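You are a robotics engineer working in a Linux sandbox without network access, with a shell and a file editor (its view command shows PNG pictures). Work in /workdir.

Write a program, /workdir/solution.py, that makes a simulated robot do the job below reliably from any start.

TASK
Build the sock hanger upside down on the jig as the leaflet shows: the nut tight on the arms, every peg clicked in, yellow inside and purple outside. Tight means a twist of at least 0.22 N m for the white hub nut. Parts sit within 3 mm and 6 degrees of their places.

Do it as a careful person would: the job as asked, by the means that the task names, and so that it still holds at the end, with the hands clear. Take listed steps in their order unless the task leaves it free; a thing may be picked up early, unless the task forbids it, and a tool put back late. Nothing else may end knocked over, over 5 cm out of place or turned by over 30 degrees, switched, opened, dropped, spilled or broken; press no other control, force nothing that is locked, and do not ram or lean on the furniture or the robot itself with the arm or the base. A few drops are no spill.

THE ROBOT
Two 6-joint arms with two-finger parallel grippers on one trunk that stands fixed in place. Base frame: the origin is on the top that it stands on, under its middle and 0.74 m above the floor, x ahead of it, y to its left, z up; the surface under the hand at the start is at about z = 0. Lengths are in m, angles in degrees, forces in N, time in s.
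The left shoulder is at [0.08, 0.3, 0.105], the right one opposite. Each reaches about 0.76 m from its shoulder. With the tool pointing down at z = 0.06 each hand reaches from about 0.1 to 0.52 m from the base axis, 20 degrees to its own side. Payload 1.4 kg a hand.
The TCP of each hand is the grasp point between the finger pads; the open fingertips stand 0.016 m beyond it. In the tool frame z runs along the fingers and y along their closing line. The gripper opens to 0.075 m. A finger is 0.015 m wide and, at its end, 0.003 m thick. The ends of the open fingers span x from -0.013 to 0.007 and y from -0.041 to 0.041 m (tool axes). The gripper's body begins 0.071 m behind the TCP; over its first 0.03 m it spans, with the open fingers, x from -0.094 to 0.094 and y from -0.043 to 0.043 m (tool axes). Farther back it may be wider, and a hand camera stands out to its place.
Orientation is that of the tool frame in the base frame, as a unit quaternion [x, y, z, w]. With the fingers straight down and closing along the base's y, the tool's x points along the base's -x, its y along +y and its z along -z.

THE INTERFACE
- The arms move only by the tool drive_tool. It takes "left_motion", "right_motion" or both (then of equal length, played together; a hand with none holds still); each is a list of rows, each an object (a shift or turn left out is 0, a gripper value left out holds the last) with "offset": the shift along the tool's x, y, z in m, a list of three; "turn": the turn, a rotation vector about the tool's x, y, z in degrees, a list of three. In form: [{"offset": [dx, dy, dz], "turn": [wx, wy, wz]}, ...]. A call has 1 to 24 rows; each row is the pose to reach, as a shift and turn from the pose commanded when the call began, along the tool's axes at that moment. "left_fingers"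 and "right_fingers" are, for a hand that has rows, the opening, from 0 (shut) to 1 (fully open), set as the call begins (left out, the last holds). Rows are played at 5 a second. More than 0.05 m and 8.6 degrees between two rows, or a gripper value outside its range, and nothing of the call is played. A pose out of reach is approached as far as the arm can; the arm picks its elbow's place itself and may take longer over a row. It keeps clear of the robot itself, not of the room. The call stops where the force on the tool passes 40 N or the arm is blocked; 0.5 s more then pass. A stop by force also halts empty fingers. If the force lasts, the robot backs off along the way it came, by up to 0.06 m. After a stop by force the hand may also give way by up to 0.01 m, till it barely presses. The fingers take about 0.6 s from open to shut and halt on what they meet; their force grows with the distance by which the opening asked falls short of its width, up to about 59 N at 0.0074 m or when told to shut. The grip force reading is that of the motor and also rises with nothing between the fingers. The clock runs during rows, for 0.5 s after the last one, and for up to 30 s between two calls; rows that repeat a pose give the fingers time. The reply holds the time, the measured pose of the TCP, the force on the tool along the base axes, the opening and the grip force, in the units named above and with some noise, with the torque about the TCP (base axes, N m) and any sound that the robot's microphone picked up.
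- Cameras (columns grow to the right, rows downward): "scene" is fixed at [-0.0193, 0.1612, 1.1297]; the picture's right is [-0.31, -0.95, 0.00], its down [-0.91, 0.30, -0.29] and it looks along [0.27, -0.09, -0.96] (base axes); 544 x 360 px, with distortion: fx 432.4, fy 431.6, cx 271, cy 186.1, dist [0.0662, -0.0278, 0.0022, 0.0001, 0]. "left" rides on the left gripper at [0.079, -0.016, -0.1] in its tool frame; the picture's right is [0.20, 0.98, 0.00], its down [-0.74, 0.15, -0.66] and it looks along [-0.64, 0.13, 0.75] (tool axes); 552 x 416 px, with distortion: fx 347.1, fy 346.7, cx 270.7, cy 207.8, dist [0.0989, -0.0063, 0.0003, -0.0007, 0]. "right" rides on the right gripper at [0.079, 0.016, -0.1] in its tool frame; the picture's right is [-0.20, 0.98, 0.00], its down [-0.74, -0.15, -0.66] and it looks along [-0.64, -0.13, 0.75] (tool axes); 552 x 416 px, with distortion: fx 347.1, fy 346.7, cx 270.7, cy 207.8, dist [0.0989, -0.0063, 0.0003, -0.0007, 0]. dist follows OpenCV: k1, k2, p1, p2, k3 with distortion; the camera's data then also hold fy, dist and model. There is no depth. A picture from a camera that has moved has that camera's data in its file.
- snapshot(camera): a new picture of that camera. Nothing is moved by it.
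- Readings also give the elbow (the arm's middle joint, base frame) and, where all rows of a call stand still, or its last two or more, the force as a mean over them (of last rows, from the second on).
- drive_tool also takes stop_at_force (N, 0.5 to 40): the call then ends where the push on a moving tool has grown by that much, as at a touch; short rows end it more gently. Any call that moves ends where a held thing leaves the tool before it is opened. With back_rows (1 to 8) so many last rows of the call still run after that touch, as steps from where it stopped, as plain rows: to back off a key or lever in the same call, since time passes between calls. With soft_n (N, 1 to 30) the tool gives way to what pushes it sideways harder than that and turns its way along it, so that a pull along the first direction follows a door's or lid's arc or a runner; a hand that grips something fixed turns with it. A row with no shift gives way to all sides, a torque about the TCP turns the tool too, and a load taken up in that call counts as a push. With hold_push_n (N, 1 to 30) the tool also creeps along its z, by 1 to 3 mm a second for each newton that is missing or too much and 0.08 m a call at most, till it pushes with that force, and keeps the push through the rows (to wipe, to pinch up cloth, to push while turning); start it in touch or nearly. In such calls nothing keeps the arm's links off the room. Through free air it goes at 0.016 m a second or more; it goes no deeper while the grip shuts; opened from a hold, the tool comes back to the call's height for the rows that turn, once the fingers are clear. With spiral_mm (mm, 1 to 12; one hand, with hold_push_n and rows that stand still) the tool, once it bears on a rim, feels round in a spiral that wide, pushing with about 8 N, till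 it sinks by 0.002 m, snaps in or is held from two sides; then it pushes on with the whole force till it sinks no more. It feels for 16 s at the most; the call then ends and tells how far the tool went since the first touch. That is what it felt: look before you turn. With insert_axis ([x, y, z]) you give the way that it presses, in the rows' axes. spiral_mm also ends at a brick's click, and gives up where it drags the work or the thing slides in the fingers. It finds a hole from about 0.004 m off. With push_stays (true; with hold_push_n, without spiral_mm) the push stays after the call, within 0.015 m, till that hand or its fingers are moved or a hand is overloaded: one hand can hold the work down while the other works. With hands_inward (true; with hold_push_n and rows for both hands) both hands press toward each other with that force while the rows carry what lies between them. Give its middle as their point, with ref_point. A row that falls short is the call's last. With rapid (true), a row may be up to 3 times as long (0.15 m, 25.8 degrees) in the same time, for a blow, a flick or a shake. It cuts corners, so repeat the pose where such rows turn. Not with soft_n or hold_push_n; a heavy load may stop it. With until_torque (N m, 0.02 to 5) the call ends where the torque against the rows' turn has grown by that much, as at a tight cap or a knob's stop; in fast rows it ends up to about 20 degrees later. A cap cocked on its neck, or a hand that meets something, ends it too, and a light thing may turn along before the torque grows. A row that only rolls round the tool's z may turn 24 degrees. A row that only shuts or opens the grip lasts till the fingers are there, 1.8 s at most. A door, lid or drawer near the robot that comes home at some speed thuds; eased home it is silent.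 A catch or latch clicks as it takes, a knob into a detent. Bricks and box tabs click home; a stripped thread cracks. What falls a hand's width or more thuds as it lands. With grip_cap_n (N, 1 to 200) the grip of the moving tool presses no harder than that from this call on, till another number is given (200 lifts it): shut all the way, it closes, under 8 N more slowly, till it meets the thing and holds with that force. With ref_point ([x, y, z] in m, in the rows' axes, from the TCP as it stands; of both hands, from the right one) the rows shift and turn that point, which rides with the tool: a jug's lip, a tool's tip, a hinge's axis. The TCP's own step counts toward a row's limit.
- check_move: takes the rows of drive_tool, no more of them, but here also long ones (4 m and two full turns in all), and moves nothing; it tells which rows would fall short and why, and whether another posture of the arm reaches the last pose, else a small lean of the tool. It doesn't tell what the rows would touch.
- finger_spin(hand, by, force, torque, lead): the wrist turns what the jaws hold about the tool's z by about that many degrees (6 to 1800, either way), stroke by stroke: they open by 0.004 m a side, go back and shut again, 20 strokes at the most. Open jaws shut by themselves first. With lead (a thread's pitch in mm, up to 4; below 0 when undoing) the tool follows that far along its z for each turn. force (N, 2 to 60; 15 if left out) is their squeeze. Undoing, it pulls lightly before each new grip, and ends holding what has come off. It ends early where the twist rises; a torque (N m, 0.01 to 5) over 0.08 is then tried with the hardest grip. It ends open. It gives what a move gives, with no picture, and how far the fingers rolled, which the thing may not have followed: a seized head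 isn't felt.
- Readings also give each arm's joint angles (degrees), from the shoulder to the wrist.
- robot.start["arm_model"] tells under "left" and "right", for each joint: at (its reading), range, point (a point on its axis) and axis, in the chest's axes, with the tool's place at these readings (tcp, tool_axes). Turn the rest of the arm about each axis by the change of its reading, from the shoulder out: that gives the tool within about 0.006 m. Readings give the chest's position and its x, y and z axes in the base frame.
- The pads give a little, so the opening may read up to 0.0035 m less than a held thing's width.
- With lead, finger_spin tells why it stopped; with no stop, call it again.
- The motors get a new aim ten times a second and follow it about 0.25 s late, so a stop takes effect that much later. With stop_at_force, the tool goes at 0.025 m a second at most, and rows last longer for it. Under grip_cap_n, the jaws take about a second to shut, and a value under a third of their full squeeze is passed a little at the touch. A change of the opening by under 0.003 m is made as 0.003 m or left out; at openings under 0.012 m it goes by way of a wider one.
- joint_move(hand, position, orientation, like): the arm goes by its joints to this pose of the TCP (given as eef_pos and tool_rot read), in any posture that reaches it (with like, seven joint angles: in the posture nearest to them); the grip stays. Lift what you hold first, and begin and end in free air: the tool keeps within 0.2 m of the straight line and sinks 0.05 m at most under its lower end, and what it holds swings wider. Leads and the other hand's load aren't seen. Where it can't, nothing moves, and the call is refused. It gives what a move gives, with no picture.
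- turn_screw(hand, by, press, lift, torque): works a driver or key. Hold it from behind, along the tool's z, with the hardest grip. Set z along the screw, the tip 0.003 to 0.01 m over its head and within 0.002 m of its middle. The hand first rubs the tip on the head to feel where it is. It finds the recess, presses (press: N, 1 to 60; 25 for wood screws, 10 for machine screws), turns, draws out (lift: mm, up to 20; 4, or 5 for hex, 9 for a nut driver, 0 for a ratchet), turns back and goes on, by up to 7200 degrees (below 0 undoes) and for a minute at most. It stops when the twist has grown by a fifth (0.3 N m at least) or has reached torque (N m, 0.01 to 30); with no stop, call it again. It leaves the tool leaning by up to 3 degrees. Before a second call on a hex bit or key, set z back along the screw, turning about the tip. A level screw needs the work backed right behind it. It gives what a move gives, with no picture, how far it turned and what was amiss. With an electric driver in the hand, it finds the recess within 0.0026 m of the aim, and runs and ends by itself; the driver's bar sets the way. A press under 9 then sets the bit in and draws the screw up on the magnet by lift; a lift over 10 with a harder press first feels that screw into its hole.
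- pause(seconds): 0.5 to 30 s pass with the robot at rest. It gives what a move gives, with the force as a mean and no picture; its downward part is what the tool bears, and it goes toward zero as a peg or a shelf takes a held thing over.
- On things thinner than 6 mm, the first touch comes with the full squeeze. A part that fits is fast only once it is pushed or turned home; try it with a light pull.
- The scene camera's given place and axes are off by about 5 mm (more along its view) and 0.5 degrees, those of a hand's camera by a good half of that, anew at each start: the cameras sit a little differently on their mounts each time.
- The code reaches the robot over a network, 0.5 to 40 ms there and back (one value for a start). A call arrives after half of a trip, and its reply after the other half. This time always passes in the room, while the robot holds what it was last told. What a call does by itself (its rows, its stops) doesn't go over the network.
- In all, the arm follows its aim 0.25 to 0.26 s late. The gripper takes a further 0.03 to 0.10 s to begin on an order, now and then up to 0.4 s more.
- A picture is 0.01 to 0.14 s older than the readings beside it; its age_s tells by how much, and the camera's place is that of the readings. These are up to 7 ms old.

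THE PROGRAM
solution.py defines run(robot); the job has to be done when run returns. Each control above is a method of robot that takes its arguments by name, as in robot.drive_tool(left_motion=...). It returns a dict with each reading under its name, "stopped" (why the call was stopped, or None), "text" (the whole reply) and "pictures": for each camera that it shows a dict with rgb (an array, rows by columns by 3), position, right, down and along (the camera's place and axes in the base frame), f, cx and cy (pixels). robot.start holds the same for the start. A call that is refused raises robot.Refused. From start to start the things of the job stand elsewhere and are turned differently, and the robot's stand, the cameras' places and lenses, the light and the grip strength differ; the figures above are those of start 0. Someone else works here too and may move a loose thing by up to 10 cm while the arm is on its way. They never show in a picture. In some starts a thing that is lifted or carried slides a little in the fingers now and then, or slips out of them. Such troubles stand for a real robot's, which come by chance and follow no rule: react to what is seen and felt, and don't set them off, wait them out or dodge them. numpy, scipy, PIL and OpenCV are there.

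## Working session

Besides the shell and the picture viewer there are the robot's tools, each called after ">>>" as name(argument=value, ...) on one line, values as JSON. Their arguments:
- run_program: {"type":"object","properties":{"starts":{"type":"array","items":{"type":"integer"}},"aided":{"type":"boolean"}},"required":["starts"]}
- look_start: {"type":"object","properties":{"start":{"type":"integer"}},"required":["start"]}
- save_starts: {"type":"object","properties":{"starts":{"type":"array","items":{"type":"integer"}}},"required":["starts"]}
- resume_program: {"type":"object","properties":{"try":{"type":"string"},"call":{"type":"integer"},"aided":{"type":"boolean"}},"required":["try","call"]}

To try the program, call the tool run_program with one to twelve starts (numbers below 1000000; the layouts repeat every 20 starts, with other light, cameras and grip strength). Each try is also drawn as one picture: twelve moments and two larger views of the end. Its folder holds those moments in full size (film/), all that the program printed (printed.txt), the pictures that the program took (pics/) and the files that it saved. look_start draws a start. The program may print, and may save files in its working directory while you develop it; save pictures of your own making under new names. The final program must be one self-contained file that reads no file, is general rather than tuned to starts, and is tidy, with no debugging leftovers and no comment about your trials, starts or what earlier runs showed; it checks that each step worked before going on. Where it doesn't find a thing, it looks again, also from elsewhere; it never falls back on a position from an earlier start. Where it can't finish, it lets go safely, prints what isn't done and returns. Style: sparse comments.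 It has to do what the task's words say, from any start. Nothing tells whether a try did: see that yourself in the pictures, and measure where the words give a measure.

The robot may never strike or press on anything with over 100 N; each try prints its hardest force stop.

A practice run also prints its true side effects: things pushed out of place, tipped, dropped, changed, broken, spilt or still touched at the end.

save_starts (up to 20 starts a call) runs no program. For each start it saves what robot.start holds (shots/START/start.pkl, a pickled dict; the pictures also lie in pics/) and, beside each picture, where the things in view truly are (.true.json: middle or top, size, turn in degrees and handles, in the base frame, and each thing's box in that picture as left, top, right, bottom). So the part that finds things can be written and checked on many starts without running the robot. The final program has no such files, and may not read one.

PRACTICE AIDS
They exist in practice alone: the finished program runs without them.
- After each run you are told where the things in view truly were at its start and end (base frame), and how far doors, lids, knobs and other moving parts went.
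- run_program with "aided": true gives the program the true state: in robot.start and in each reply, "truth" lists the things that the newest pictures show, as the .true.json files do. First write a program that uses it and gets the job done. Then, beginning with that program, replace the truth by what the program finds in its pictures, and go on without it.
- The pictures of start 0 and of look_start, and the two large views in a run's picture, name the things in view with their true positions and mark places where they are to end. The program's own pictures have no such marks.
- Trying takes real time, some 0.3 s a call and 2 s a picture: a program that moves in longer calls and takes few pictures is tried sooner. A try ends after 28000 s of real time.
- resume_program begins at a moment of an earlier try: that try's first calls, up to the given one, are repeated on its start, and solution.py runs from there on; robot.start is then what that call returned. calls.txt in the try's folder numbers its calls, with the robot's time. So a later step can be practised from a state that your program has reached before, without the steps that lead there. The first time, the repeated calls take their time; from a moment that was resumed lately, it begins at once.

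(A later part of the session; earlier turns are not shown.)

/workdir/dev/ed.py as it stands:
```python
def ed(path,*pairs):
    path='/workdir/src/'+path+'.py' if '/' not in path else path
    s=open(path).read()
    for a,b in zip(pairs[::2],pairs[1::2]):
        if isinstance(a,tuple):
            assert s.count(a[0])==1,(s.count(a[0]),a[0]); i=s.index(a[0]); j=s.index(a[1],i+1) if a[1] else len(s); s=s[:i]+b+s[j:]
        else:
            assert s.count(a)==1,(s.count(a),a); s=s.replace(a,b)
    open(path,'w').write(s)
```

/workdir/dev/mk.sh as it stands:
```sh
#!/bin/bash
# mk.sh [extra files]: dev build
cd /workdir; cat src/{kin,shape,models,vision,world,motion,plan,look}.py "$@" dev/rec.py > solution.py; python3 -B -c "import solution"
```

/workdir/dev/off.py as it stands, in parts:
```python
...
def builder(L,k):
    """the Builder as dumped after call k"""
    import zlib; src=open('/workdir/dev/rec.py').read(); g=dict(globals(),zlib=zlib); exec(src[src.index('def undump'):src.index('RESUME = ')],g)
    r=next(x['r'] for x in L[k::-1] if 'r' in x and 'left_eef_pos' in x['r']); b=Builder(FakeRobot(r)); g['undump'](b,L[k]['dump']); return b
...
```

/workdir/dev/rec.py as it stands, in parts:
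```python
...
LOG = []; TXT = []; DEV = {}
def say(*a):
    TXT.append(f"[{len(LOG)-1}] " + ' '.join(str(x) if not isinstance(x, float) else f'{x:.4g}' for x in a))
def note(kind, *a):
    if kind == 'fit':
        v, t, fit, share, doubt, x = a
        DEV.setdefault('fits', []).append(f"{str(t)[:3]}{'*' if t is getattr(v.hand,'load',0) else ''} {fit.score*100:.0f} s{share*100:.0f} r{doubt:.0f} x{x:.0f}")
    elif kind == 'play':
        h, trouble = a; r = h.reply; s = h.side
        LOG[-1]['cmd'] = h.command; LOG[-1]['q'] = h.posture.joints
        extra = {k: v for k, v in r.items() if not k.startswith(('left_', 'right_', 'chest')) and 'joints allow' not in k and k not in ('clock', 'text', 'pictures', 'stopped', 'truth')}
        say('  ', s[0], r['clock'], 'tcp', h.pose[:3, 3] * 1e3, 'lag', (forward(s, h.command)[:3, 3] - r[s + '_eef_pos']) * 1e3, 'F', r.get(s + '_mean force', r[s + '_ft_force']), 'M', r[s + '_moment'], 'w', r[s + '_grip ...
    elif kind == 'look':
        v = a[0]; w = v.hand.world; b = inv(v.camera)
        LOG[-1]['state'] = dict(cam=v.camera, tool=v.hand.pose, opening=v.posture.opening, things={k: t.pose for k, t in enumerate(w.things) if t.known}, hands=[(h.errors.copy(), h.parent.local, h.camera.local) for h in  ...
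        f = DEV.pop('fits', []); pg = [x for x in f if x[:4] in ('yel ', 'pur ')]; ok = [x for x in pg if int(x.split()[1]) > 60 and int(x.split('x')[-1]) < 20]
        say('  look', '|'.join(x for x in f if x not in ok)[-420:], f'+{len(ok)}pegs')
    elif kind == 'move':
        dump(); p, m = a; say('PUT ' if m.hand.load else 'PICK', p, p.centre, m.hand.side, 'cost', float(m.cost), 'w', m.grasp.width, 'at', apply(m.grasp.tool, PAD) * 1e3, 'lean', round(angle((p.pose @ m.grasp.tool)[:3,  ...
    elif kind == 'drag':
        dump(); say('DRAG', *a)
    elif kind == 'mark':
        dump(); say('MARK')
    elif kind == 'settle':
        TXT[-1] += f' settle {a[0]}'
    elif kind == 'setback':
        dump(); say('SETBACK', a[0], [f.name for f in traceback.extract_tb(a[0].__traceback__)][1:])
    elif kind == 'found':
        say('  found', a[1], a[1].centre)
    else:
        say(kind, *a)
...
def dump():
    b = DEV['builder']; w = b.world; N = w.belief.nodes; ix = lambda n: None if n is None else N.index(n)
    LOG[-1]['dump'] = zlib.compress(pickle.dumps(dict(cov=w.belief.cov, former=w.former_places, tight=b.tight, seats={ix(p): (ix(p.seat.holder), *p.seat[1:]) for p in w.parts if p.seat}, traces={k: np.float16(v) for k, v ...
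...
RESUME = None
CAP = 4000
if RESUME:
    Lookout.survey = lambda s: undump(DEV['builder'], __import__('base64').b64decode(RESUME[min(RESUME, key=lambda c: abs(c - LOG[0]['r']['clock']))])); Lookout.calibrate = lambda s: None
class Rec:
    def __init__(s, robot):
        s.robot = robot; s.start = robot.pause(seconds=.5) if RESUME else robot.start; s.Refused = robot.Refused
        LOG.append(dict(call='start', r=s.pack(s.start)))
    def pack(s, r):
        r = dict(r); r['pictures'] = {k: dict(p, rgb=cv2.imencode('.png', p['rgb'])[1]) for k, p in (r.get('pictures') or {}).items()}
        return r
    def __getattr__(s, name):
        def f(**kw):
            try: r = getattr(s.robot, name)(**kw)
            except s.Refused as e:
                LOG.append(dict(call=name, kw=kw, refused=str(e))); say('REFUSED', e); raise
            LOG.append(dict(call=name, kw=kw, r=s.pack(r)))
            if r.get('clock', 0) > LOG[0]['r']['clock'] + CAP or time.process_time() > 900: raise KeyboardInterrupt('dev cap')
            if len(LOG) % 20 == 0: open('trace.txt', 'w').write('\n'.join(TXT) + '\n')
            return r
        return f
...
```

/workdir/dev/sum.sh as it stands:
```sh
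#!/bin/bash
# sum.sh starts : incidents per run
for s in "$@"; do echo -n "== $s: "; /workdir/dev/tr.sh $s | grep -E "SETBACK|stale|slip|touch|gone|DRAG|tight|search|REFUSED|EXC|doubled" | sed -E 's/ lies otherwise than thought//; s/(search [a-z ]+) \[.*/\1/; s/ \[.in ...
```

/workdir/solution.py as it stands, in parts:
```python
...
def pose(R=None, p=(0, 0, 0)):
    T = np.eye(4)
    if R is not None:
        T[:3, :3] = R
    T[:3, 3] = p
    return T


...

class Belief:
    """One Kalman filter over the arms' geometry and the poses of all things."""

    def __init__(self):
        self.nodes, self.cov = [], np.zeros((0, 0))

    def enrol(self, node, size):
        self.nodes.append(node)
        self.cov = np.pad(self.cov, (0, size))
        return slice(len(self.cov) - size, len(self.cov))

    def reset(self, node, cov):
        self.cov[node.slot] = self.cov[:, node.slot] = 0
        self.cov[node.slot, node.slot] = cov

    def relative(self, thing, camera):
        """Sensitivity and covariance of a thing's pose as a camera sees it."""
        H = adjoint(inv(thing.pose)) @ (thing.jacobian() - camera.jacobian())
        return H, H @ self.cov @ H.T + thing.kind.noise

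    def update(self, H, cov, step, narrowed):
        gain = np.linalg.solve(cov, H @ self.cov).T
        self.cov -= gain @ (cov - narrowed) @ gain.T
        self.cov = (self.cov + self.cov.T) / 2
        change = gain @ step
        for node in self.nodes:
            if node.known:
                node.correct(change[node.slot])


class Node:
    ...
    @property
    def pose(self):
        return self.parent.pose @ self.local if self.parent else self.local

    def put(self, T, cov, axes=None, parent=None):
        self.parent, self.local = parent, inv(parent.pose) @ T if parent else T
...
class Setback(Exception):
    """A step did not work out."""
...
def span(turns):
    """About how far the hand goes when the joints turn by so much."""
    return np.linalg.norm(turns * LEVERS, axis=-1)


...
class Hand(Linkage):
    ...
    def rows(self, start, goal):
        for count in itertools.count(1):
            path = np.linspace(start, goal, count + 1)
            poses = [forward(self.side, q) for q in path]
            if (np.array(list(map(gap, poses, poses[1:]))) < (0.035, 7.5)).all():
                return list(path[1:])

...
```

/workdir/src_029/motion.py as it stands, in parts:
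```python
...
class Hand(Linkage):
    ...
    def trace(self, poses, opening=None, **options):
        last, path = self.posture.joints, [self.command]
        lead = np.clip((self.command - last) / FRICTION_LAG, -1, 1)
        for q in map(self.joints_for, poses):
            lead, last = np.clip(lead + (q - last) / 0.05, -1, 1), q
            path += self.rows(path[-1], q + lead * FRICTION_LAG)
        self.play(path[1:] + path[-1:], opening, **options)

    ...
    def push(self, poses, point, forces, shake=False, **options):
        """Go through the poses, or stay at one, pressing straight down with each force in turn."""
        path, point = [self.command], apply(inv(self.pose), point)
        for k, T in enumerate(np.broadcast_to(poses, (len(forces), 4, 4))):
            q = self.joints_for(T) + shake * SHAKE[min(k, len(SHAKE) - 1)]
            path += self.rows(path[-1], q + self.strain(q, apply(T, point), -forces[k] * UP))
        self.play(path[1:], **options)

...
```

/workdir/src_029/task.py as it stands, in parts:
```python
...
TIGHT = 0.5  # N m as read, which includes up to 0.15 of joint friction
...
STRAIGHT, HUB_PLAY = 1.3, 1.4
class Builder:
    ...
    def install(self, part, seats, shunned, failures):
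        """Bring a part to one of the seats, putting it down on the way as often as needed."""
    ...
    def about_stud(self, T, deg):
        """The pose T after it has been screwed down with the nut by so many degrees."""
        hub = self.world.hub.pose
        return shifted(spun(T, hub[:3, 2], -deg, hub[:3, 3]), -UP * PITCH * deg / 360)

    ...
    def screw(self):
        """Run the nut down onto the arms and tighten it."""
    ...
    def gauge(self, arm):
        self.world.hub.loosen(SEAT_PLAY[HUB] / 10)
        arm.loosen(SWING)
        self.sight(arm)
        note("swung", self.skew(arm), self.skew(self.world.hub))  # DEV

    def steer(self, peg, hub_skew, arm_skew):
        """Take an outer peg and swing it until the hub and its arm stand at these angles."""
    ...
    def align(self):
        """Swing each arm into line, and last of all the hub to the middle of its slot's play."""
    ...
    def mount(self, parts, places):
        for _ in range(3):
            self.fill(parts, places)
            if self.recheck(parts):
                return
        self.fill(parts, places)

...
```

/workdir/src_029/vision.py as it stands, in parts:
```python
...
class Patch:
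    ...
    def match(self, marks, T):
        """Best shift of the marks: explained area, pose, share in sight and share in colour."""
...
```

```bash
cd /workdir/dev && cat > e_.py <<'E'
from ed import ed
ed('task',('''        deg, torques = 0, [0.0]
''','''    def screw('''),'''        deg, torques, tight = 0, np.zeros(1), False
        while deg < sweep and not tight:
            deg += np.interp(torques[-1], (0.2, TIGHT), (3, 1))
            hand.push(self.about_stud(start, deg), self.world.nut.centre, [1, 1])
            torques = np.append(torques, hand.reply[f"{hand.side}_moment"][2])
            # A weak grip slips round the nut a little short of the full torque.
            tight = sum(torques >= TIGHT) >= 3 or sum(torques >= 0.8 * TIGHT) >= 12
        note("torques", torques)  # DEV
        hand.push(self.about_stud(start, deg - torques[-1] * 6), self.world.nut.centre, [1, 1])
        return tight

''','STRAIGHT, HUB_PLAY = 1.3, 1.4','STRAIGHT, HUB_PLAY = 1.1, 1.4',
('''    def align(self):''','''    def mount('''),'''    def align(self):
        """Swing each arm into line with the hub, and last of all the whole star with the jig."""
        hub, outer = self.world.hub, self.world.pegs[6:]
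        for peg in outer:
            for attempt in range(4):
                skew = self.gauge(peg.parent)
                if abs(skew) < STRAIGHT + 0.15 * attempt:
                    break
                way = -np.sign(skew)  # the hub turns to the end of its play before the arm gives
                with contextlib.suppress(Setback):
                    self.steer(peg, way * max(HUB_PLAY, way * self.skew(hub)), 0.5 * attempt * way)
        for peg in sorted(outer, key=lambda peg: abs(self.skew(peg.parent)))[:3]:
            skews = 0.8 * np.array([self.skew(arm) for arm in self.world.arms])
            best = -(skews.min() + skews.max()) / 2
            if abs(self.skew(hub) - best) < max(STRAIGHT - np.ptp(skews) / 2, 0.3):
                break
            with contextlib.suppress(Setback):
                self.steer(peg, best, self.skew(peg.parent))
            self.gauge(peg.parent)

''','''        note("swung", self.skew(arm), self.skew(self.world.hub))  # DEV
''','''        note("swung", self.skew(arm), self.skew(self.world.hub))  # DEV
        return self.skew(arm)
''')
E
python3 e_.py; cat ../src/motion.py | sed -n 1,305p; sed -n 334,345p ../src/motion.py
```

```text
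# ------------------------------------------------------------------ motion

STAND = Shape([lathe([(58, 0), (58, 50), (45, 130)], n=10), box(-120, 30, -30, 30, 0, 700),
               *(lathe([(42, 0), (42, 75)], 60, y, 10) for y in (-300, 300)),
               *(box(20, 90, y - 100, y + 100, 0, 3) for y in (-300, 300))], step=3)
WALL = Shape([box(0, 900, -1500, 1500, 0, 1500)], step=500)
LEVERS = np.radians([0.5, 0.45, 0.4, 0.28, 0.2, 0.14])
PARKED = np.array([-50.0, -15.0, 100.0, 70.0, 90.0, 0.0])
FRICTION_LAG = np.array([0.15, 0.15, 0.22, 0.16, 0.16, 0.22])
SHAKE = np.outer(np.linspace(0.6, 0, 10) * (-1) ** np.arange(10), (1, 1, -1, 1, -1, 1))
STANDOFF, WIDE_OPEN = 0.03, 0.075
COMPLIANCE = np.array([0.74, 0.77, 0.74, 6.2, 7.0, 6.0])  # degrees per N m


class Setback(Exception):
    """A step did not work out."""


class Stale(Setback):
    """A plan no longer fits what is seen."""


def span(turns):
    """About how far the hand goes when the joints turn by so much."""
    return np.linalg.norm(turns * LEVERS, axis=-1)


@functools.lru_cache(maxsize=None)
def hand_shape(side, opening_mm):
    y = -16 * SIDE[side]
    fingers = [(solid + (0, opening_mm / 2, 0)) * (1, s, 1)
               for solid in FINGER_SOLIDS for s in (1, -1)]
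    return Shape([*fingers, box(-99, 8, -47, 47, -103, -59), box(62, 99, y - 19, y + 19, -123, -84),
                  lathe([(35, -205), (35, -103)], x=-44, n=8),
                  box(-10, 62, y - 14, y + 14, -126, -97)], step=1.0)


class Room:
    """All that one arm has to keep clear of, as it is known just now."""

    def __init__(self, hand, skip=()):
        self.hand, world, other = hand, hand.world, hand.other
        items = [(thing.kind.shape, thing.pose, 0.005 * (thing is world.leaflet))
                 for thing in world.present() if thing not in (*skip, hand.load)]
        parked, self.other_links = other.links(PARKED)
        items += [(STAND, np.eye(4), 0.0), (other.shape(), parked, 0.04)]
        if world.leaflet.known:
            axes = world.axes()
            back = apply(inv(axes) @ world.leaflet.pose, LEAFLET.shape.corners)[:, 0].max()
            items.append((WALL, axes @ flat(back, 0, 0, 0), 0.0))
        self.items = [(shape, inv(T), apply(T, shape.probes), extra) for shape, T, extra in items]
        self.centres = np.array([apply(T, shape.centre) for shape, T, _ in items])
        self.radii = np.array([shape.radius + extra for shape, _, extra in items])

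    def clearance(self, shape, T, cap=0.02):
        back, probes = inv(T), apply(T, shape.probes)
        least = min(cap, probes[:, 2].min())
        bounds = shape.distance(apply(back, self.centres)) - self.radii
        for k in np.flatnonzero(bounds < cap):
            obstacle, into, points, extra = self.items[k]
            least = min(least, obstacle.clearance(apply(into, probes), cap + extra) - extra,
                        shape.clearance(apply(back, points), cap + extra) - extra)
        return least

    def sift(self, tools, opening):
        """A quick, rough test of many tool poses: False where the hand has no room."""
        fine = self.hand.solve(tools)[1] > 4
        pts = apply_each(tools[fine], self.hand.shape(opening).probes[::9])
        hit = pts[..., 2] < 0
        for (obstacle, into, _, _), centre, radius in zip(self.items, self.centres, self.radii):
            if (np.linalg.norm(tools[fine, :3, 3] - centre, axis=1) < radius + 0.22).any():
                local = apply(into, pts)
                near = ((local > obstacle.low - 0.003) & (local < obstacle.high + 0.003)).all(-1)
                hit[near] |= obstacle.distance(local[near]) < 0.003
        fine[fine] = ~hit.any(1)
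        return fine

    def link_clearance(self, links, tool):
        shape = self.hand.shape(WIDE_OPEN)
        apart = np.linalg.norm(links[:, None] - self.other_links, axis=2) - LINK_RADII
        own = apply(inv(tool), links[:4, None]) - shape.probes
        near = shape.distance(apply(inv(tool), self.other_links))
        least = min((apart.min(1) - LINK_RADII).min() - 0.02, (near - LINK_RADII).min() - 0.02,
                    (np.linalg.norm(own, axis=2).min(1) - LINK_RADII[:4]).min() - 0.008)
        moving, radii = links[2:], LINK_RADII[2:]
        bounds = np.linalg.norm(moving[:, None] - self.centres, axis=2) - self.radii
        for k in np.flatnonzero(bounds.min(0) < 0.07):
            obstacle, into, _, extra = self.items[k]
            least = min(least, (obstacle.distance(apply(into, moving)) - radii).min() - extra)
        return least

    def pose_clearance(self, T, opening=None, loaded=True):
        q, room = self.hand.solve(T)
        return self.arm_clearance(q, opening, loaded, T) if room > 1 else -1.0

    def arm_clearance(self, q, opening=None, loaded=True, T=None):
        shape, load = self.hand.shape(opening), self.hand.load
        tool, links = self.hand.links(q)
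        tool = tool if T is None else T
        least = self.clearance(shape, tool)
        if load and loaded:
            least = min(least, self.clearance(load.kind.shape, tool @ load.local))
        return least if least < -0.005 else min(least, self.link_clearance(links, tool))

    def route(self, start, goal):
        """Waypoints in joint space; the way may be as tight as its ends only near to them."""
        ends = np.array([start, goal])
        tight = np.array([self.arm_clearance(q) for q in ends]) - 0.001

        def passable(a, b, margin=0.012):
            count = math.ceil(span(b - a) / 0.012) + 1
            order = np.argsort(np.arange(1, count + 1) * 0.618034 % 1) + 0.5
            return all(self.arm_clearance(q)
                       >= min(margin, (tight + 0.2 * (span(q - ends) - 0.03).clip(0)).min())
                       for q in a + np.outer(order / count, b - a))

        if passable(start, goal):
            return [goal]
        return self._hop(ends, passable) or self._burrow(ends, passable)

    def _hop(self, ends, passable):
        """The shortest way through a roadmap whose edges are checked as they are needed."""
        nodes = np.array([*ends, *(q for end in ends for q in self._detours(end, 42)
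                                   if passable(q, q))])
        lengths, checked = span(nodes[:, None] - nodes) + 0.05, set()
        for _ in range(600):
            cost, before = dijkstra(lengths, indices=1, return_predecessors=True)
            if np.isinf(cost[0]):
                break
            path = [0]
            while path[-1] != 1:
                path.append(before[path[-1]])
            for a, b in zip(path, path[1:]):
                if (a, b) not in checked and not passable(nodes[a], nodes[b]):
                    lengths[a, b] = lengths[b, a] = 0
                    break
                checked.add((a, b))
            else:
                return list(nodes[path[1:]])
        return None

    def _burrow(self, ends, passable):
        """A way through narrows, from random trees of short steps that grow until they meet."""
        trees = [[[end]] for end in ends]
        aims = [q for end in ends for q in self._detours(end, 900)]
        for aim in self.hand.world.rng.permutation(aims):
            reached = []
            for tree in trees:
                path = tree[span([branch[-1] for branch in tree] - aim).argmin()]
                for q in np.linspace(path[-1], aim, int(span(aim - path[-1]) / 0.02) + 2)[1:]:
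                    if not passable(path[-1], q, 0.006):
                        break
                    tree.append(path := [*path, q])
                else:
                    reached.append(path)
            if len(reached) == 2:
                return reached[0][1:] + reached[1][-2::-1]
        raise Setback("no clear way")

    def _detours(self, q, count):
        hand, rng = self.hand, self.hand.world.rng
        tool = hand.links(q)[0]
        out = direction(-SIDE[hand.side] * q[0])
        poses = [shifted(tool, d * way) for d in (0.02, 0.05, 0.1) for way in (UP, -tool[:3, 2])]
        poses += [shifted(tool, (0.04 + yaw % 60 / 700) * direction(yaw) + z * UP)
                  for yaw in range(0, 360, 30) for z in (0.01, 0.1)]
        for k in range(count):
            size = rng.uniform(0.2, 1) * (k < 30 or k % 2)
            T = spun(tool, np.cross(out, UP), size * rng.uniform(-10, 45), tool[:3, 3])
            T = spun(T, UP, rng.normal(0, 40) * (k > 30), tool[:3, 3])
            poses.append(shifted(T, size * 0.17 * UP + rng.normal(0, 0.04, 3) * (1, 1, size)))
        joints, room = hand.solve(np.array(poses))
        tucked = [(q[0], *arm, 90, roll) for arm in ((-10, 100, 65), (5, 80, 60), (0, 75, 40))
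                  for roll in (q[5], 0)]
        return [*np.array(tucked), *joints[room > 2]][:count]


class Hand(Linkage):
    """Drives one arm to true poses."""

    def __init__(self, robot, world, side):
        super().__init__(world.belief, side)
        self.robot, self.world = robot, world
        self.reply, self.sounds = robot.start, ""
        self.read(robot.start)
        self.command = self.posture.joints

    def shape(self, opening=None):
        opening = self.posture.opening if opening is None else opening
        return hand_shape(self.side, math.ceil(opening * 500) * 2)

    def solve(self, T):
        return inverse(self.side, inv(self.base) @ T, self.bias)

    def joints_for(self, T):
        q, room = self.solve(T)
        if room < 0:
            raise Setback("out of reach")
        return q + self.bias - self.bias_at(q)

    def call(self, control, **arguments):
        try:
            self.reply = getattr(self.robot, control)(**arguments)
        except self.robot.Refused as refusal:
            raise Setback(str(refusal)) from refusal
        self.read(self.reply)
        self.sounds += str(self.reply.get("heard", ""))
        return self.reply

    def play(self, path, opening=None, **options):
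        """Play joint positions as rows."""
        if opening is not None:
            options[f"{self.side}_fingers"] = float(np.clip(opening / WIDE_OPEN, 0, 1))
        for first in range(0, len(path), 24):
            back = inv(forward(self.side, self.command))
            moves = [back @ forward(self.side, q) for q in path[first:first + 24]]
            options[f"{self.side}_motion"] = [
                {"offset": move[:3, 3].tolist(), "turn": np.degrees(rotvec(move[:3, :3])).tolist()}
                for move in moves]
            reply = self.call("drive_tool", **options)
            self.command = path[first:first + 24][-1]
            trouble = reply["stopped"] or next((key for key in reply if "reach" in key), None)
            note("play", self, trouble)  # DEV
            if trouble:
                self.command = self.posture.joints
            if self.load and self.posture.opening < 0.002:
                trouble = f"the {self.load} slipped out"
                self.world.lose(self.load)
                self.load = None
            if trouble:
                raise Setback(trouble)

    def rows(self, start, goal):
        for count in itertools.count(1):
            path = np.linspace(start, goal, count + 1)
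            poses = [forward(self.side, q) for q in path]
            if (np.array(list(map(gap, poses, poses[1:]))) < (0.035, 7.5)).all():
                return list(path[1:])

    def resync(self):
        """Command the pose outright; rows are relative, so their small errors add up."""
        T = forward(self.side, self.command)
        with contextlib.suppress(Setback):
            self.call("joint_move", hand=self.side, position=T[:3, 3].tolist(),
                      orientation=Rotation.from_matrix(T[:3, :3]).as_quat().tolist(),
                      like=list(self.reply[f"{self.side}_joint angles"]))

    def travel(self, goal, opening=None):
        """Go to a pose or to joint angles by a way that touches nothing."""
        if goal is not PARKED:
            self.other.park()
        goal = self.joints_for(goal) if np.ndim(goal) == 2 else np.array(goal, float)
        if opening is not None and abs(opening - self.posture.opening) > 0.002:
            self.free_fingers(opening)
        path = [self.command]
        for q in Room(self).route(self.posture.joints, goal):
            path += [*self.rows(path[-1], q), q]
        self.play(path[1:])
        self.resync()

    def free_fingers(self, opening):
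        """Set the opening, after drawing back as far as it takes to have room for that."""
        room, widths = Room(self), np.linspace(self.posture.opening, opening, 3)[1:]
        for rise in (0.0, 0.03, 0.06, 0.1):
            for T in (self.pose @ flat(0, 0, -rise, 0), shifted(self.pose, rise * UP)):
                if all(room.pose_clearance(T, width) > 0.005 for width in widths):
                    if rise:
                        self.travel(T)
                    return self.set_fingers(opening, 1)
        self.park()
        return self.set_fingers(opening, 1)

    def park(self):
        if abs(self.posture.joints - PARKED).max() > 3:
            self.travel(PARKED)

    def slide(self, T, pace=0.01, opening=None, **options):
        """Go straight to a nearby pose, leading each joint by the lag that friction causes."""
        distance, turn = gap(self.pose, T)
        count = math.ceil(max(distance / pace, turn / 5, 0.1))
        self.trace([between(self.pose, T, (k + 1) / count) for k in range(count)],
                   opening, **options)

    def back_off(self):
        for distance in (STANDOFF, STANDOFF / 2):
            with contextlib.suppress(Setback):
                return self.slide(self.pose @ pose(None, (0, 0, -distance)), 0.006)
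        return None

    def trace(self, poses, opening=None, **options):
        last, path = self.posture.joints, [self.command]
        lead = np.clip((self.command - last) / FRICTION_LAG, -1, 1)
        for q in map(self.joints_for, poses):
            lead, last = np.clip(lead + (q - last) / 0.05, -1, 1), q
            path += self.rows(path[-1], q + lead * FRICTION_LAG)
        self.play(path[1:] + path[-1:], opening, **options)

    def strain(self, q, point, force):
        """How far the command has to lie beyond q for the soft joints to push at a point."""
        _, points, axes = chain(self.side, q + self.bias)
        J = twists(apply(self.base, points) - point, axes @ self.base[:3, :3].T)
        return COMPLIANCE * np.degrees(J[:3].T @ force)


    def set_fingers(self, opening, rows=2, **options):
        self.play([self.command] * rows, opening, **options)
        return self.posture.opening

    def picture(self):
        return View(self.robot.snapshot(camera=self.side)["pictures"][self.side], self)
```

```bash
cd /workdir/dev && cat > e_.py <<'E'
from ed import ed
ed('motion',('class Setback(Exception):','def span('),'')
ed('world','''class Belief:''','''class Setback(Exception):
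    """A step did not work out."""


class Stale(Setback):
    """A plan no longer fits what is seen."""


class Belief:''','''    def pose(self):
        return self.parent.pose''','''    def pose(self):
        if not self.known:
            raise Setback(f"the {self} is lost")
        return self.parent.pose''')
ed('/workdir/dev/rec.py','''        dump(); p, m = a; say(''','''        dump(); p, m = a
        if DROPS and m.hand.load and DEV.setdefault('drops', 0) < 4 and DEV['rng'].random() < DROPS[p.kind.name]: DEV['drops'] += 1; DEV['drop'] = m.hand.side
        say(''','''CAP = 4000''','''CAP = 4000
DROPS = None''','''        def f(**kw):
''','''        def f(**kw):
            side = DEV.get('drop')
            if side and side + '_motion' in kw:
                del DEV['drop']; rows = kw[side + '_motion']; n = DEV['rng'].integers(1, len(rows) + 1); still = [{}] * 2
                s.robot.drive_tool(**{side + '_motion': rows[:n]}); w = DEV['builder'].hands[side == 'right'].posture.opening
                s.robot.drive_tool(**{side + '_motion': still, side + '_fingers': min(1, (w + .012) / .075)})
                r = s.robot.drive_tool(**{side + '_motion': still * 2, side + '_fingers': 0.}); r['stopped'] = 'DROP'; LOG.append(dict(call=name, kw=kw, r=s.pack(r))); say('DROPPED', n, len(rows), r[side + '_eef_pos'], r[side + '_gripper_width']); return r
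''','''        LOG.append(dict(call='start',''','''        DEV['rng'] = np.random.default_rng(int(abs(sum(s.start['left_eef_pos']) * 1e4)))
        LOG.append(dict(call='start',''')
E
python3 e_.py; cd ..; grep -n "\.pose is None\|\.pose is not None" src/*.py dev/rec.py; dev/mk.sh src/task.py; sed -i 's/^DROPS = None/DROPS = dict(hub=.25, arm=.13, nut=.4, peg=.2)/' solution.py; sed -i 's/SETBACK|stale/DROPPED|SETBACK|stale/' dev/sum.sh
```

```text
(no output)
```

>>> run_program(starts=[101,103,104,111,117,118], aided=true)

```text
start 101: the program ran to its end; ended at 4003 s after 2360 calls; force stops 0; side effects: none; picture: runs/030_start101/film.png
truly, at the start (base frame, m): hanger hub middle [0.573, 0.049, 0.03], turned -85.0 degrees; hanger arm middle [0.173, 0.436, 0.008], turned 9.0 degrees; hanger arm middle [0.568, 0.54, 0.008], turned -101.0 degrees; hanger arm middle [0.151, 0.611, 0.008], turned -166.0 degrees; hanger arm middle [0.44, 0.564, 0.008], turned 97.0 degrees; hanger arm middle [0.244, 0.705, 0.008], turned -20.0 degrees; hanger arm middle [0.363, 0.608, 0.008], turned -89.0 degrees; white hub nut middle [0.237, -0.116, 0.011], turned 29.0 degrees; yellow hanger peg middle [0.277, 0.11, 0.037], turned -90.0 degrees; yellow hanger peg middle [0.325, 0.06, 0.037], turned -90.0 degrees; yellow hanger peg middle [0.277, 0.01, 0.037], turned -90.0 degrees; yellow hanger peg middle [0.325, -0.04, 0.037], turned -90.0 degrees; yellow hanger peg middle [0.373, 0.06, 0.037], turned -90.0 degrees; yellow hanger peg middle [0.373, 0.01, 0.037], turned -90.0 degrees; purple hanger peg middle [0.277, 0.06, 0.037], turned -90.0 degrees; purple hanger peg middle [0.277, -0.04, 0.037], turned -90.0 degrees
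truly, at the end (base frame, m): hanger hub middle [0.39, 0.35, 0.062], turned 88.0 degrees; hanger arm middle [0.455, 0.31, 0.078], turned -32.0 degrees; hanger arm middle [0.323, 0.312, 0.078], turned -150.0 degrees; hanger arm middle [0.389, 0.272, 0.078], turned -91.0 degrees; hanger arm middle [0.458, 0.386, 0.078], turned 28.0 degrees; hanger arm middle [0.391, 0.426, 0.078], turned 89.0 degrees; hanger arm middle [0.324, 0.39, 0.078], turned 149.0 degrees; white hub nut middle [0.39, 0.35, 0.096], turned 93.0 degrees; yellow hanger peg middle [0.461, 0.388, 0.106], turned 25.0 degrees; yellow hanger peg middle [0.321, 0.391, 0.107], turned -33.0 degrees; yellow hanger peg middle [0.32, 0.311, 0.107], turned 29.0 degrees; yellow hanger peg middle [0.458, 0.308, 0.106], turned -33.0 degrees; yellow hanger peg middle [0.391, 0.43, 0.106], turned -91.0 degrees; yellow hanger peg middle [0.389, 0.269, 0.106], turned -91.0 degrees; purple hanger peg middle [0.497, 0.284, 0.106], turned 149.0 degrees; purple hanger peg middle [0.391, 0.476, 0.106], turned -91.0 degrees
EXC KeyboardInterrupt('dev cap') ['play', 'call', 'f']
cpu 703

start 103: the program ran to its end; ended at 2146 s after 1320 calls; force stops 0; side effects: none; picture: runs/030_start103/film.png
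truly, at the start (base frame, m): hanger hub middle [0.495, -0.095, 0.056], turned -90.0 degrees; hanger arm middle [0.602, 0.422, 0.008], turned 100.0 degrees; hanger arm middle [0.372, 0.479, 0.008], turned 73.0 degrees; hanger arm middle [0.28, 0.554, 0.008], turned -77.0 degrees; hanger arm middle [0.516, 0.435, 0.008], turned -131.0 degrees; hanger arm middle [0.211, 0.313, 0.008], turned 118.0 degrees; hanger arm middle [0.47, 0.337, 0.008], turned -163.0 degrees; white hub nut middle [0.142, -0.176, 0.011], turned -77.0 degrees; yellow hanger peg middle [0.277, -0.09, 0.037], turned -90.0 degrees; yellow hanger peg middle [0.325, -0.14, 0.037], turned -90.0 degrees; yellow hanger peg middle [0.277, -0.19, 0.037], turned -90.0 degrees; yellow hanger peg middle [0.325, -0.24, 0.037], turned -90.0 degrees; yellow hanger peg middle [0.373, -0.14, 0.037], turned -90.0 degrees; yellow hanger peg middle [0.373, -0.19, 0.037], turned -90.0 degrees; purple hanger peg middle [0.277, -0.14, 0.037], turned -90.0 degrees; purple hanger peg middle [0.277, -0.24, 0.037], turned -90.0 degrees
truly, at the end (base frame, m): hanger hub middle [0.39, 0.15, 0.062], turned -89.0 degrees; hanger arm middle [0.457, 0.112, 0.078], turned -29.0 degrees; hanger arm middle [0.456, 0.188, 0.078], turned 30.0 degrees; hanger arm middle [0.39, 0.227, 0.078], turned 90.0 degrees; hanger arm middle [0.324, 0.187, 0.078], turned 150.0 degrees; hanger arm middle [0.39, 0.073, 0.078], turned -90.0 degrees; hanger arm middle [0.324, 0.111, 0.078], turned -149.0 degrees; white hub nut middle [0.39, 0.15, 0.096], turned 92.0 degrees; yellow hanger peg middle [0.39, 0.23, 0.106], turned -90.0 degrees; yellow hanger peg middle [0.459, 0.19, 0.106], turned 29.0 degrees; yellow hanger peg middle [0.46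, 0.111, 0.106], turned -30.0 degrees; yellow hanger peg middle [0.39, 0.07, 0.106], turned -89.0 degrees; yellow hanger peg middle [0.321, 0.189, 0.106], turned 155.0 degrees; yellow hanger peg middle [0.321, 0.109, 0.107], turned -147.0 degrees; purple hanger peg middle [0.499, 0.213, 0.106], turned 29.0 degrees; purple hanger peg middle [0.389, 0.275, 0.106], turned -90.0 degrees
The sock hanger is built.
cpu 157

start 104: the program ran to its end; ended at 2250 s after 928 calls; force stops 0; side effects: none; picture: runs/030_start104/film.png
truly, at the start (base frame, m): hanger hub middle [0.434, -0.271, 0.041], turned -78.0 degrees; hanger arm middle [0.282, 0.274, 0.008], turned 119.0 degrees; hanger arm middle [0.25, 0.372, 0.008], turned -9.0 degrees; hanger arm middle [0.124, 0.215, 0.008], turned 90.0 degrees; hanger arm middle [0.506, 0.335, 0.008], turned -169.0 degrees; hanger arm middle [0.44, 0.242, 0.008], turned 1.0 degrees; hanger arm middle [0.381, 0.455, 0.008], turned 10.0 degrees; white hub nut middle [0.65, -0.242, 0.011], turned -3.0 degrees; yellow hanger peg middle [0.277, -0.19, 0.037], turned -90.0 degrees; yellow hanger peg middle [0.325, -0.24, 0.037], turned -90.0 degrees; yellow hanger peg middle [0.277, -0.29, 0.037], turned -90.0 degrees; yellow hanger peg middle [0.325, -0.34, 0.037], turned -90.0 degrees; yellow hanger peg middle [0.373, -0.24, 0.037], turned -90.0 degrees; yellow hanger peg middle [0.373, -0.29, 0.037], turned -90.0 degrees; purple hanger peg middle [0.277, -0.24, 0.037], turned -90.0 degrees; purple hanger peg middle [0.277, -0.34, 0.037], turned -90.0 degrees
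truly, at the end (base frame, m): 
EXC KeyboardInterrupt('dev cap') ['play', 'call', 'f']
cpu 909

start 111: the program ran to its end; ended at 2031 s after 1238 calls; force stops 1, the hardest at 40 N; side effects: none; picture: runs/030_start111/film.png
truly, at the start (base frame, m): hanger hub middle [0.056, -0.141, 0.041], turned -1.0 degrees; hanger arm middle [0.256, 0.187, 0.008], turned -116.0 degrees; hanger arm middle [0.361, 0.185, 0.008], turned 87.0 degrees; hanger arm middle [0.353, 0.367, 0.008], turned -81.0 degrees; hanger arm middle [0.48, 0.199, 0.008], turned -75.0 degrees; hanger arm middle [0.147, 0.094, 0.008], turned 142.0 degrees; hanger arm middle [0.626, 0.227, 0.008], turned 53.0 degrees; white hub nut middle [0.491, -0.416, 0.011], turned 95.0 degrees; yellow hanger peg middle [0.277, -0.29, 0.037], turned -90.0 degrees; yellow hanger peg middle [0.325, -0.34, 0.037], turned -90.0 degrees; yellow hanger peg middle [0.277, -0.39, 0.037], turned -90.0 degrees; yellow hanger peg middle [0.325, -0.44, 0.037], turned -90.0 degrees; yellow hanger peg middle [0.373, -0.34, 0.037], turned -90.0 degrees; yellow hanger peg middle [0.373, -0.39, 0.037], turned -90.0 degrees; purple hanger peg middle [0.277, -0.34, 0.037], turned -90.0 degrees; purple hanger peg middle [0.277, -0.44, 0.037], turned -90.0 degrees
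truly, at the end (base frame, m): hanger hub middle [0.39, -0.05, 0.062], turned -90.0 degrees; hanger arm middle [0.325, -0.089, 0.078], turned -148.0 degrees; hanger arm middle [0.323, -0.013, 0.078], turned 151.0 degrees; hanger arm middle [0.388, 0.026, 0.078], turned 92.0 degrees; hanger arm middle [0.391, -0.127, 0.078], turned -88.0 degrees; hanger arm middle [0.458, -0.087, 0.078], turned -28.0 degrees; hanger arm middle [0.457, -0.012, 0.078], turned 30.0 degrees; white hub nut middle [0.39, -0.05, 0.096], turned 144.0 degrees; yellow hanger peg middle [0.392, -0.13, 0.106], turned -88.0 degrees; yellow hanger peg middle [0.32, -0.012, 0.106], turned -29.0 degrees; yellow hanger peg middle [0.322, -0.091, 0.107], turned 32.0 degrees; yellow hanger peg middle [0.46, -0.01, 0.106], turned 32.0 degrees; yellow hanger peg middle [0.388, 0.03, 0.106], turned -87.0 degrees; yellow hanger peg middle [0.461, -0.089, 0.106], turned -28.0 degrees; purple hanger peg middle [0.28, 0.01, 0.106], turned -29.0 degrees; purple hanger peg middle [0.388, -0.107, 0.091], turned 129.0 degrees
Stopped: the purple peg can't be reached.
Not done: 1 x purple peg not mounted
cpu 173

start 117: the program ran to its end; ended at 2070 s after 1289 calls; force stops 0; side effects: none; picture: runs/030_start117/film.png
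truly, at the start (base frame, m): hanger hub middle [0.583, -0.231, 0.029], turned -80.0 degrees; hanger arm middle [0.248, 0.42, 0.008], turned 87.0 degrees; hanger arm middle [0.169, 0.182, 0.008], turned -137.0 degrees; hanger arm middle [0.445, 0.406, 0.008], turned 157.0 degrees; hanger arm middle [0.328, 0.324, 0.008], turned -70.0 degrees; hanger arm middle [0.431, 0.245, 0.008], turned -143.0 degrees; hanger arm middle [0.569, 0.297, 0.008], turned -100.0 degrees; white hub nut middle [0.428, -0.396, 0.011], turned 88.0 degrees; yellow hanger peg middle [0.277, -0.19, 0.037], turned -90.0 degrees; yellow hanger peg middle [0.325, -0.24, 0.037], turned -90.0 degrees; yellow hanger peg middle [0.277, -0.29, 0.037], turned -90.0 degrees; yellow hanger peg middle [0.325, -0.34, 0.037], turned -90.0 degrees; yellow hanger peg middle [0.373, -0.24, 0.037], turned -90.0 degrees; yellow hanger peg middle [0.373, -0.29, 0.037], turned -90.0 degrees; purple hanger peg middle [0.277, -0.24, 0.037], turned -90.0 degrees; purple hanger peg middle [0.277, -0.34, 0.037], turned -90.0 degrees
truly, at the end (base frame, m): hanger hub middle [0.39, 0.05, 0.062], turned -91.0 degrees; hanger arm middle [0.391, -0.026, 0.078], turned -89.0 degrees; hanger arm middle [0.324, 0.012, 0.078], turned -150.0 degrees; hanger arm middle [0.389, 0.127, 0.078], turned 92.0 degrees; hanger arm middle [0.456, 0.01, 0.078], turned -31.0 degrees; hanger arm middle [0.457, 0.089, 0.078], turned 30.0 degrees; white hub nut middle [0.39, 0.05, 0.096], turned 145.0 degrees; yellow hanger peg middle [0.46, 0.09, 0.106], turned 29.0 degrees; yellow hanger peg middle [0.321, 0.01, 0.106], turned -149.0 degrees; yellow hanger peg middle [0.391, -0.029, 0.106], turned -89.0 degrees; yellow hanger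 peg middle [0.46, 0.008, 0.107], turned -30.0 degrees; purple hanger peg middle [0.565, 0.025, 0.008], turned 112.0 degrees; purple hanger peg middle [0.391, -0.075, 0.106], turned -89.0 degrees; purple hanger peg middle [0.5, 0.113, 0.106], turned 30.0 degrees; purple hanger peg middle [0.281, -0.013, 0.106], turned -149.0 degrees
Stopped: the purple peg can't be reached.
Not done: 1 x purple peg not mounted
cpu 159

start 118: the program ran to its end; ended at 1855 s after 1146 calls; force stops 0; side effects: none; picture: runs/030_start118/film.png
truly, at the start (base frame, m): hanger hub middle [0.611, -0.382, 0.041], turned 123.0 degrees; hanger arm middle [0.18, 0.364, 0.008], turned 84.0 degrees; hanger arm middle [0.147, 0.043, 0.008], turned -158.0 degrees; hanger arm middle [0.342, 0.369, 0.008], turned -36.0 degrees; hanger arm middle [0.168, 0.164, 0.008], turned -112.0 degrees; hanger arm middle [0.431, 0.205, 0.008], turned 28.0 degrees; hanger arm middle [0.452, 0.405, 0.008], turned 107.0 degrees; yellow hanger peg middle [0.227, -0.24, 0.037], turned -90.0 degrees; yellow hanger peg middle [0.275, -0.29, 0.037], turned -90.0 degrees; yellow hanger peg middle [0.227, -0.34, 0.037], turned -90.0 degrees; yellow hanger peg middle [0.275, -0.39, 0.037], turned -90.0 degrees; yellow hanger peg middle [0.323, -0.29, 0.037], turned -90.0 degrees; yellow hanger peg middle [0.323, -0.34, 0.037], turned -90.0 degrees; purple hanger peg middle [0.227, -0.29, 0.037], turned -90.0 degrees; purple hanger peg middle [0.227, -0.39, 0.037], turned -90.0 degrees; purple hanger peg middle [0.275, -0.24, 0.037], turned -90.0 degrees
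truly, at the end (base frame, m): hanger hub middle [0.34, 0.0, 0.062], turned 91.0 degrees; hanger arm middle [0.339, -0.077, 0.078], turned -91.0 degrees; hanger arm middle [0.341, 0.077, 0.078], turned 88.0 degrees; hanger arm middle [0.409, 0.033, 0.081], turned 23.0 degrees; hanger arm middle [0.273, -0.038, 0.078], turned -151.0 degrees; hanger arm middle [0.406, -0.038, 0.078], turned -31.0 degrees; hanger arm middle [0.273, 0.039, 0.078], turned 150.0 degrees; white hub nut middle [0.315, -0.502, 0.011], turned 25.0 degrees; yellow hanger peg middle [0.227, -0.24, 0.037], turned -90.0 degrees; yellow hanger peg middle [0.275, -0.29, 0.037], turned -90.0 degrees; yellow hanger peg middle [0.227, -0.34, 0.037], turned -90.0 degrees; yellow hanger peg middle [0.275, -0.39, 0.037], turned -90.0 degrees; yellow hanger peg middle [0.323, -0.29, 0.037], turned -90.0 degrees; yellow hanger peg middle [0.323, -0.34, 0.037], turned -90.0 degrees; purple hanger peg middle [0.227, -0.29, 0.037], turned -90.0 degrees; purple hanger peg middle [0.227, -0.39, 0.037], turned -90.0 degrees
Stopped: the arm slipped out.
Not done: 1 x nut not mounted, 1 x arm not mounted, 6 x yellow peg not mounted, 6 x purple peg not mounted, nut not tight
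cpu 205
```

```bash
cd /workdir; cat > dev/sum.py <<'E'
import re,sys,glob,itertools
for s in sys.argv[1:]:
    d=sorted(glob.glob(f'/workdir/runs/*_start{s}'))[-1]; out=[]
    for l in open(d+'/trace.txt'):
        m=re.match(r'\[(\d+)\] +((DROPPED|SETBACK|stale|slip|touch|gone|DRAG \(|tight|search|REFUSED|doubled|found).*)',l)
        if not m or m[3]=='found' and int(m[1])<112: continue
        t=re.sub(r'np.float\d+|the | lies otherwise than thought| \[.install.*|array','',m[2]); t=re.sub(r'(search [a-z ]+) \[.*',r'\1',t); t=re.sub(r'0(\.\d\d\d?)\d*',r'\1',t); t=re.sub(' +',' ',t).replace('yellow peg','yel').replace('purple peg','pur').replace("can't be reached",'NR').replace('SETBACK','!')
        out.append((m[1],t[:60]))
    print('==',s,'; '.join(f"{g[0][0]} {k}"+(f' x{len(g)}' if len(g)>1 else '') for k,g in ((k,list(g)) for k,g in itertools.groupby(out,lambda o:o[1])))[:1500])
E
python3 dev/sum.py 101 103 104 111 117 118
```

```text
== 101 76 doubled arm; 129 DROPPED 15 23 [.302, .045, .177] 0; 129 ! hub slipped out; 129 search hub x6; 157 gone yel 0.0; 157 gone pur 0.0; 157 found hub [.27 .19 .04]; 205 DROPPED 6 21 [.368, -.100, .230] 0; 205 ! hub slipped out; 205 search hub x3; 218 found hub [ 0.6 -.14 .03]; 244 found yel [.31 .19 .01]; 280 search arm; 284 found arm [.57 .54 .01]; 284 search arm; 287 found arm [.44 .57 .01]; 333 slip .572 .695 ((.001), 1.7021838263414435); 359 DROPPED 20 23 [.453, .329, .162] 0; 359 ! arm slipped out; 359 search arm x3; 370 found arm [.47 .32 .08]; 388 slip .339 .632 ((.007), 3.1464261182785265); 398 search arm; 402 found arm [.14 .72 .01]; 418 DROPPED 15 21 [.477, .424, .206] 0; 418 ! arm slipped out; 418 search arm x11; 539 found arm [.57 .36 .01]; 539 DRAG (([-.03, -.05, 0. ]), (6.007461011945859)); 547 search arm x7; 571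 found arm [.55 .32 .01]; 571 DRAG (([ .01, -.03, 0. ]), (3.1892815797782257)); 580 found arm [.56 0.3 .01]; 580 DRAG (([0. , .06, 0. ]), (.080)); 587 found arm [.56 .35 .01]; 587 DRAG (([-0. , -0.1, 0. ]), (1.2558855218868414)); 595 found arm [.56 .26 .01]; 600 stale arm; 600 DRAG (([0. , 0.1, 0. ]), (6.610801974562832)); 610 search arm x8; 636 ! arm was not found; 636 search arm x4; 648 found arm [.56 .35 .01]; 648 DRAG (([-0. , -.09, 0. ]), (.652)); 657 search arm x5; 675 found arm [.56 .27 .01]; 675 DRAG (([-.01, .04, 0. ]), (-.721)); 683 search arm x4; 699 found arm [.56 .31 .01]; 699 DRAG (([0. , .06, 0. ]), (.038)); 708 search arm x3; 719 found arm 
== 103 114 stale hub; 309 slip .641 .799 ((.006), 1.0101697460368708); 550 tight .014; 729 DROPPED 10 19 [.391, .000, .237] 0; 729 ! yel slipped out; 729 search yel; 733 found yel [ .49 -.01 .01]; 736 ! yel NR; 736 DRAG (([-0.2, 0. , 0. ]), (.934)); 749 search yel; 753 found yel [ .48 -.01 .01]; 753 DRAG (([-0.2, 0. , 0. ]), (.921)); 765 search yel x3; 776 found yel [ .46 -.02 .01]; 776 DRAG (([-0.2, 0. , 0. ]), (-3.890252425143709)); 786 search yel; 790 found yel [ .44 -.02 .01]; 790 DRAG (([-.16, 0. , 0. ]), (-3.753600380698839)); 799 search yel; 803 found yel [ .42 -.02 .01]; 818 ! grip on yel failed; 818 search yel; 824 found yel [ .43 -.01 .01]; 824 DRAG (([-.18, 0. , 0. ]), (.256)); 833 search yel; 837 found yel [ .43 -.01 .01]; 890 DROPPED 6 6 [.052, -.119, .031] 0; 890 ! yel slipped out; 890 search yel x2; 897 found yel [ .04 -.12 .01]; 940 DROPPED 1 2 [.174, -.160, .030] 0; 940 ! yel slipped out; 940 search yel; 944 found yel [ .18 -.17 .01]; 999 slip .348 .492 ((.002), .727); 1012 touch .001; 1103 DROPPED 13 14 [.276, .080, .148] .011; 1103 ! DROP; 1106 slip .291 .564 ((.011), 1.2865236382867167); 1106 stale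 pur has slid in fingers
== 104 450 DROPPED 11 18 [.491, -.037, .147] 0; 450 ! nut slipped out; 450 search nut x2; 457 found nut [ .49 -.04 .08]; 469 ! nut NR; 469 search nut x12; 513 ! nut was not found []; 513 search nut x12; 561 ! nut was not found []; 561 search nut x12; 605 ! nut was not found []; 605 search nut x12; 653 ! nut was not found []; 653 search nut x7; 686 found nut [ 0.5 -.04 .08]; 686 DRAG (([-.13, -.13, 0. ]), (-1.033)); 698 found nut [ .42 -.17 .02]; 698 DRAG (([ .04, -.14, 0. ]), (-7.498352166587353)); 706 found nut [ .46 -.31 .02]; 706 DRAG (([-.01, -.04, 0. ]), (-7.679796443829769)); 713 found nut [ .45 -.35 .02]; 713 DRAG (([0. , .06, 0. ]), (-8.024351480326162)); 720 search nut; 724 found nut [ .45 -.33 .01]; 724 DRAG (([-.04, -.02, 0. ]), (-9.088251376202322)); 732 found nut [ .42 -.35 .01]; 732 DRAG (([.01, .04, 0. ]), (-8.676633183618318)); 739 found nut [ .43 -.31 .01]; 739 DRAG (([-.01, -.04, 0. ]), (-8.974576385562328)); 746 found nut [ .42 -.35 .01]; 746 DRAG (([0. , .04, 0. ]), (-9.096602224012841)); 753 found nut [ .42 -.31 .01]; 753 DRAG (([-0. , -.04, 0. ]), (-8.576433068575245)); 760 found nut [ .41 -.35 .01]; 760 DRAG (([.01, .04, 0. ]), (-8.839942102951785)); 767 found nut [ .42 -.31 .01]; 767 DRAG (([-.01, -.04, 0. ]), (-8.65829036766047)); 774 found nut [ .41 -.35 .01]; 774 DRAG (([.01, .04, 0. ]), (-8.859713277900392)); 782 search nut; 786 found nut [ .42 -.31 .01]; 786 DRAG (([-0. , -.04, 0. ]), (-8.888555145637048)); 794 found nut [ .42 -.35 .01]; 794 DRAG (([.01,
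== 111 126 slip .237 .515 ((.002), .262); 225 slip .680 .852 ((.001), 3.939789124034925); 257 DROPPED 24 24 [.415, .097, .118] 0; 257 ! arm slipped out; 257 search arm x3; 270 found arm [.41 .16 .01]; 323 found arm [0.6 .36 .01]; 327 ! arm NR; 418 DRAG (([-0.2, 0. , 0. ]), (-9.996506627708651)); 430 search arm x2; 438 found arm [.56 .36 .01]; 693 tight .015; 742 slip .241 .635 ((.016), 1.3255132350252476); 742 stale yel has slid in fingers; 761 touch -.002; 947 DROPPED 8 24 [.460, -.315, .155] 0; 947 ! pur slipped out; 947 search pur; 951 found pur [ .41 -.38 .01]; 966 slip .394 .601 ((.011), 4.647520683872379); 967 DROPPED 13 24 [.447, -.270, .214] 0; 967 ! pur slipped out; 967 search pur; 971 found pur [ .43 -.15 .08]; 987 DROPPED 10 23 [.362, -.073, .239] 0; 987 ! pur slipped out; 987 search pur; 991 found pur [ .39 -.12 .08]; 997 ! pur NR x2; 1142 search pur; 1146 found pur [ .39 -.12 .08]; 1159 ! pur NR; 1159 search pur x4; 1171 found pur [ .39 -.11 .08]; 1185 ! pur NR; 1185 search pur; 1188 found pur [ .39 -.11 .08]; 1207 ! pur NR; 1207 search pur; 1210 found pur [ .39 -.13 .08]; 1228 ! pur NR
== 117 110 search hub; 113 found hub [ .59 -.23 .03]; 152 stale hub; 293 slip .399 .711 ((.001), 3.756505890239835); 325 slip .604 .759 ((.001), 3.161441291932391); 636 tight .014; 870 DROPPED 17 17 [.498, .122, .138] 0; 870 ! pur slipped out; 870 search pur; 874 found pur [.49 .14 .08]; 894 DROPPED 12 24 [.397, .081, .241] 0; 894 ! pur slipped out; 894 search pur x2; 901 found pur [.46 .04 .08]; 1039 DROPPED 11 24 [.480, .069, .122] 0; 1039 ! pur slipped out; 1039 search pur x2; 1047 found pur [.57 .02 .01]; 1093 DROPPED 14 18 [.285, .048, .209] 0; 1093 ! pur slipped out; 1093 search pur x3; 1111 ! pur NR; 1111 search pur; 1118 found pur [.16 .04 .01]; 1261 ! pur NR x5
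== 118 111 search hub x12; 159 ! hub was not found []; 159 search hub x7; 192 found hub [ .61 -.38 .04]; 366 DROPPED 9 18 [.441, .222, .106] 0; 366 ! arm slipped out; 366 search arm x3; 419 DROPPED 3 17 [.422, .210, .078] 0; 419 ! arm slipped out; 419 search arm x3; 430 found arm [.44 0.2 .01]; 460 search arm x3; 471 found arm [.49 .25 .01]; 496 search arm; 500 found arm [.61 .36 .01]; 503 ! arm NR; 510 gone arm 0.0; 511 stale arm; 511 search arm x2; 520 found arm [.13 .38 .01]; 637 DRAG (([-0.2, 0. , 0. ]), (-9.764580168490472)); 649 search arm; 653 found arm [.53 .35 .01]; 656 stale arm; 735 ! arm does not go in x2; 828 stale arm; 828 search arm; 832 found arm [.24 .24 .01]; 848 ! grip on arm failed; 875 found arm [.59 .41 .01]; 875 DRAG (([-0.2, 0. , 0. ]), (-1.110)); 890 stale arm x2; 941 slip .491 .635 ((.014), 5.544020798802646); 1000 ! arm does not go in; 1028 slip .583 .678 ((.012), 1.276832076079632); 1055 ! arm sits askew; 1136 ! arm does not go in; 1137 DROPPED 1 2 [.393, .031, .126] 0; 1137 ! arm slipped out
```

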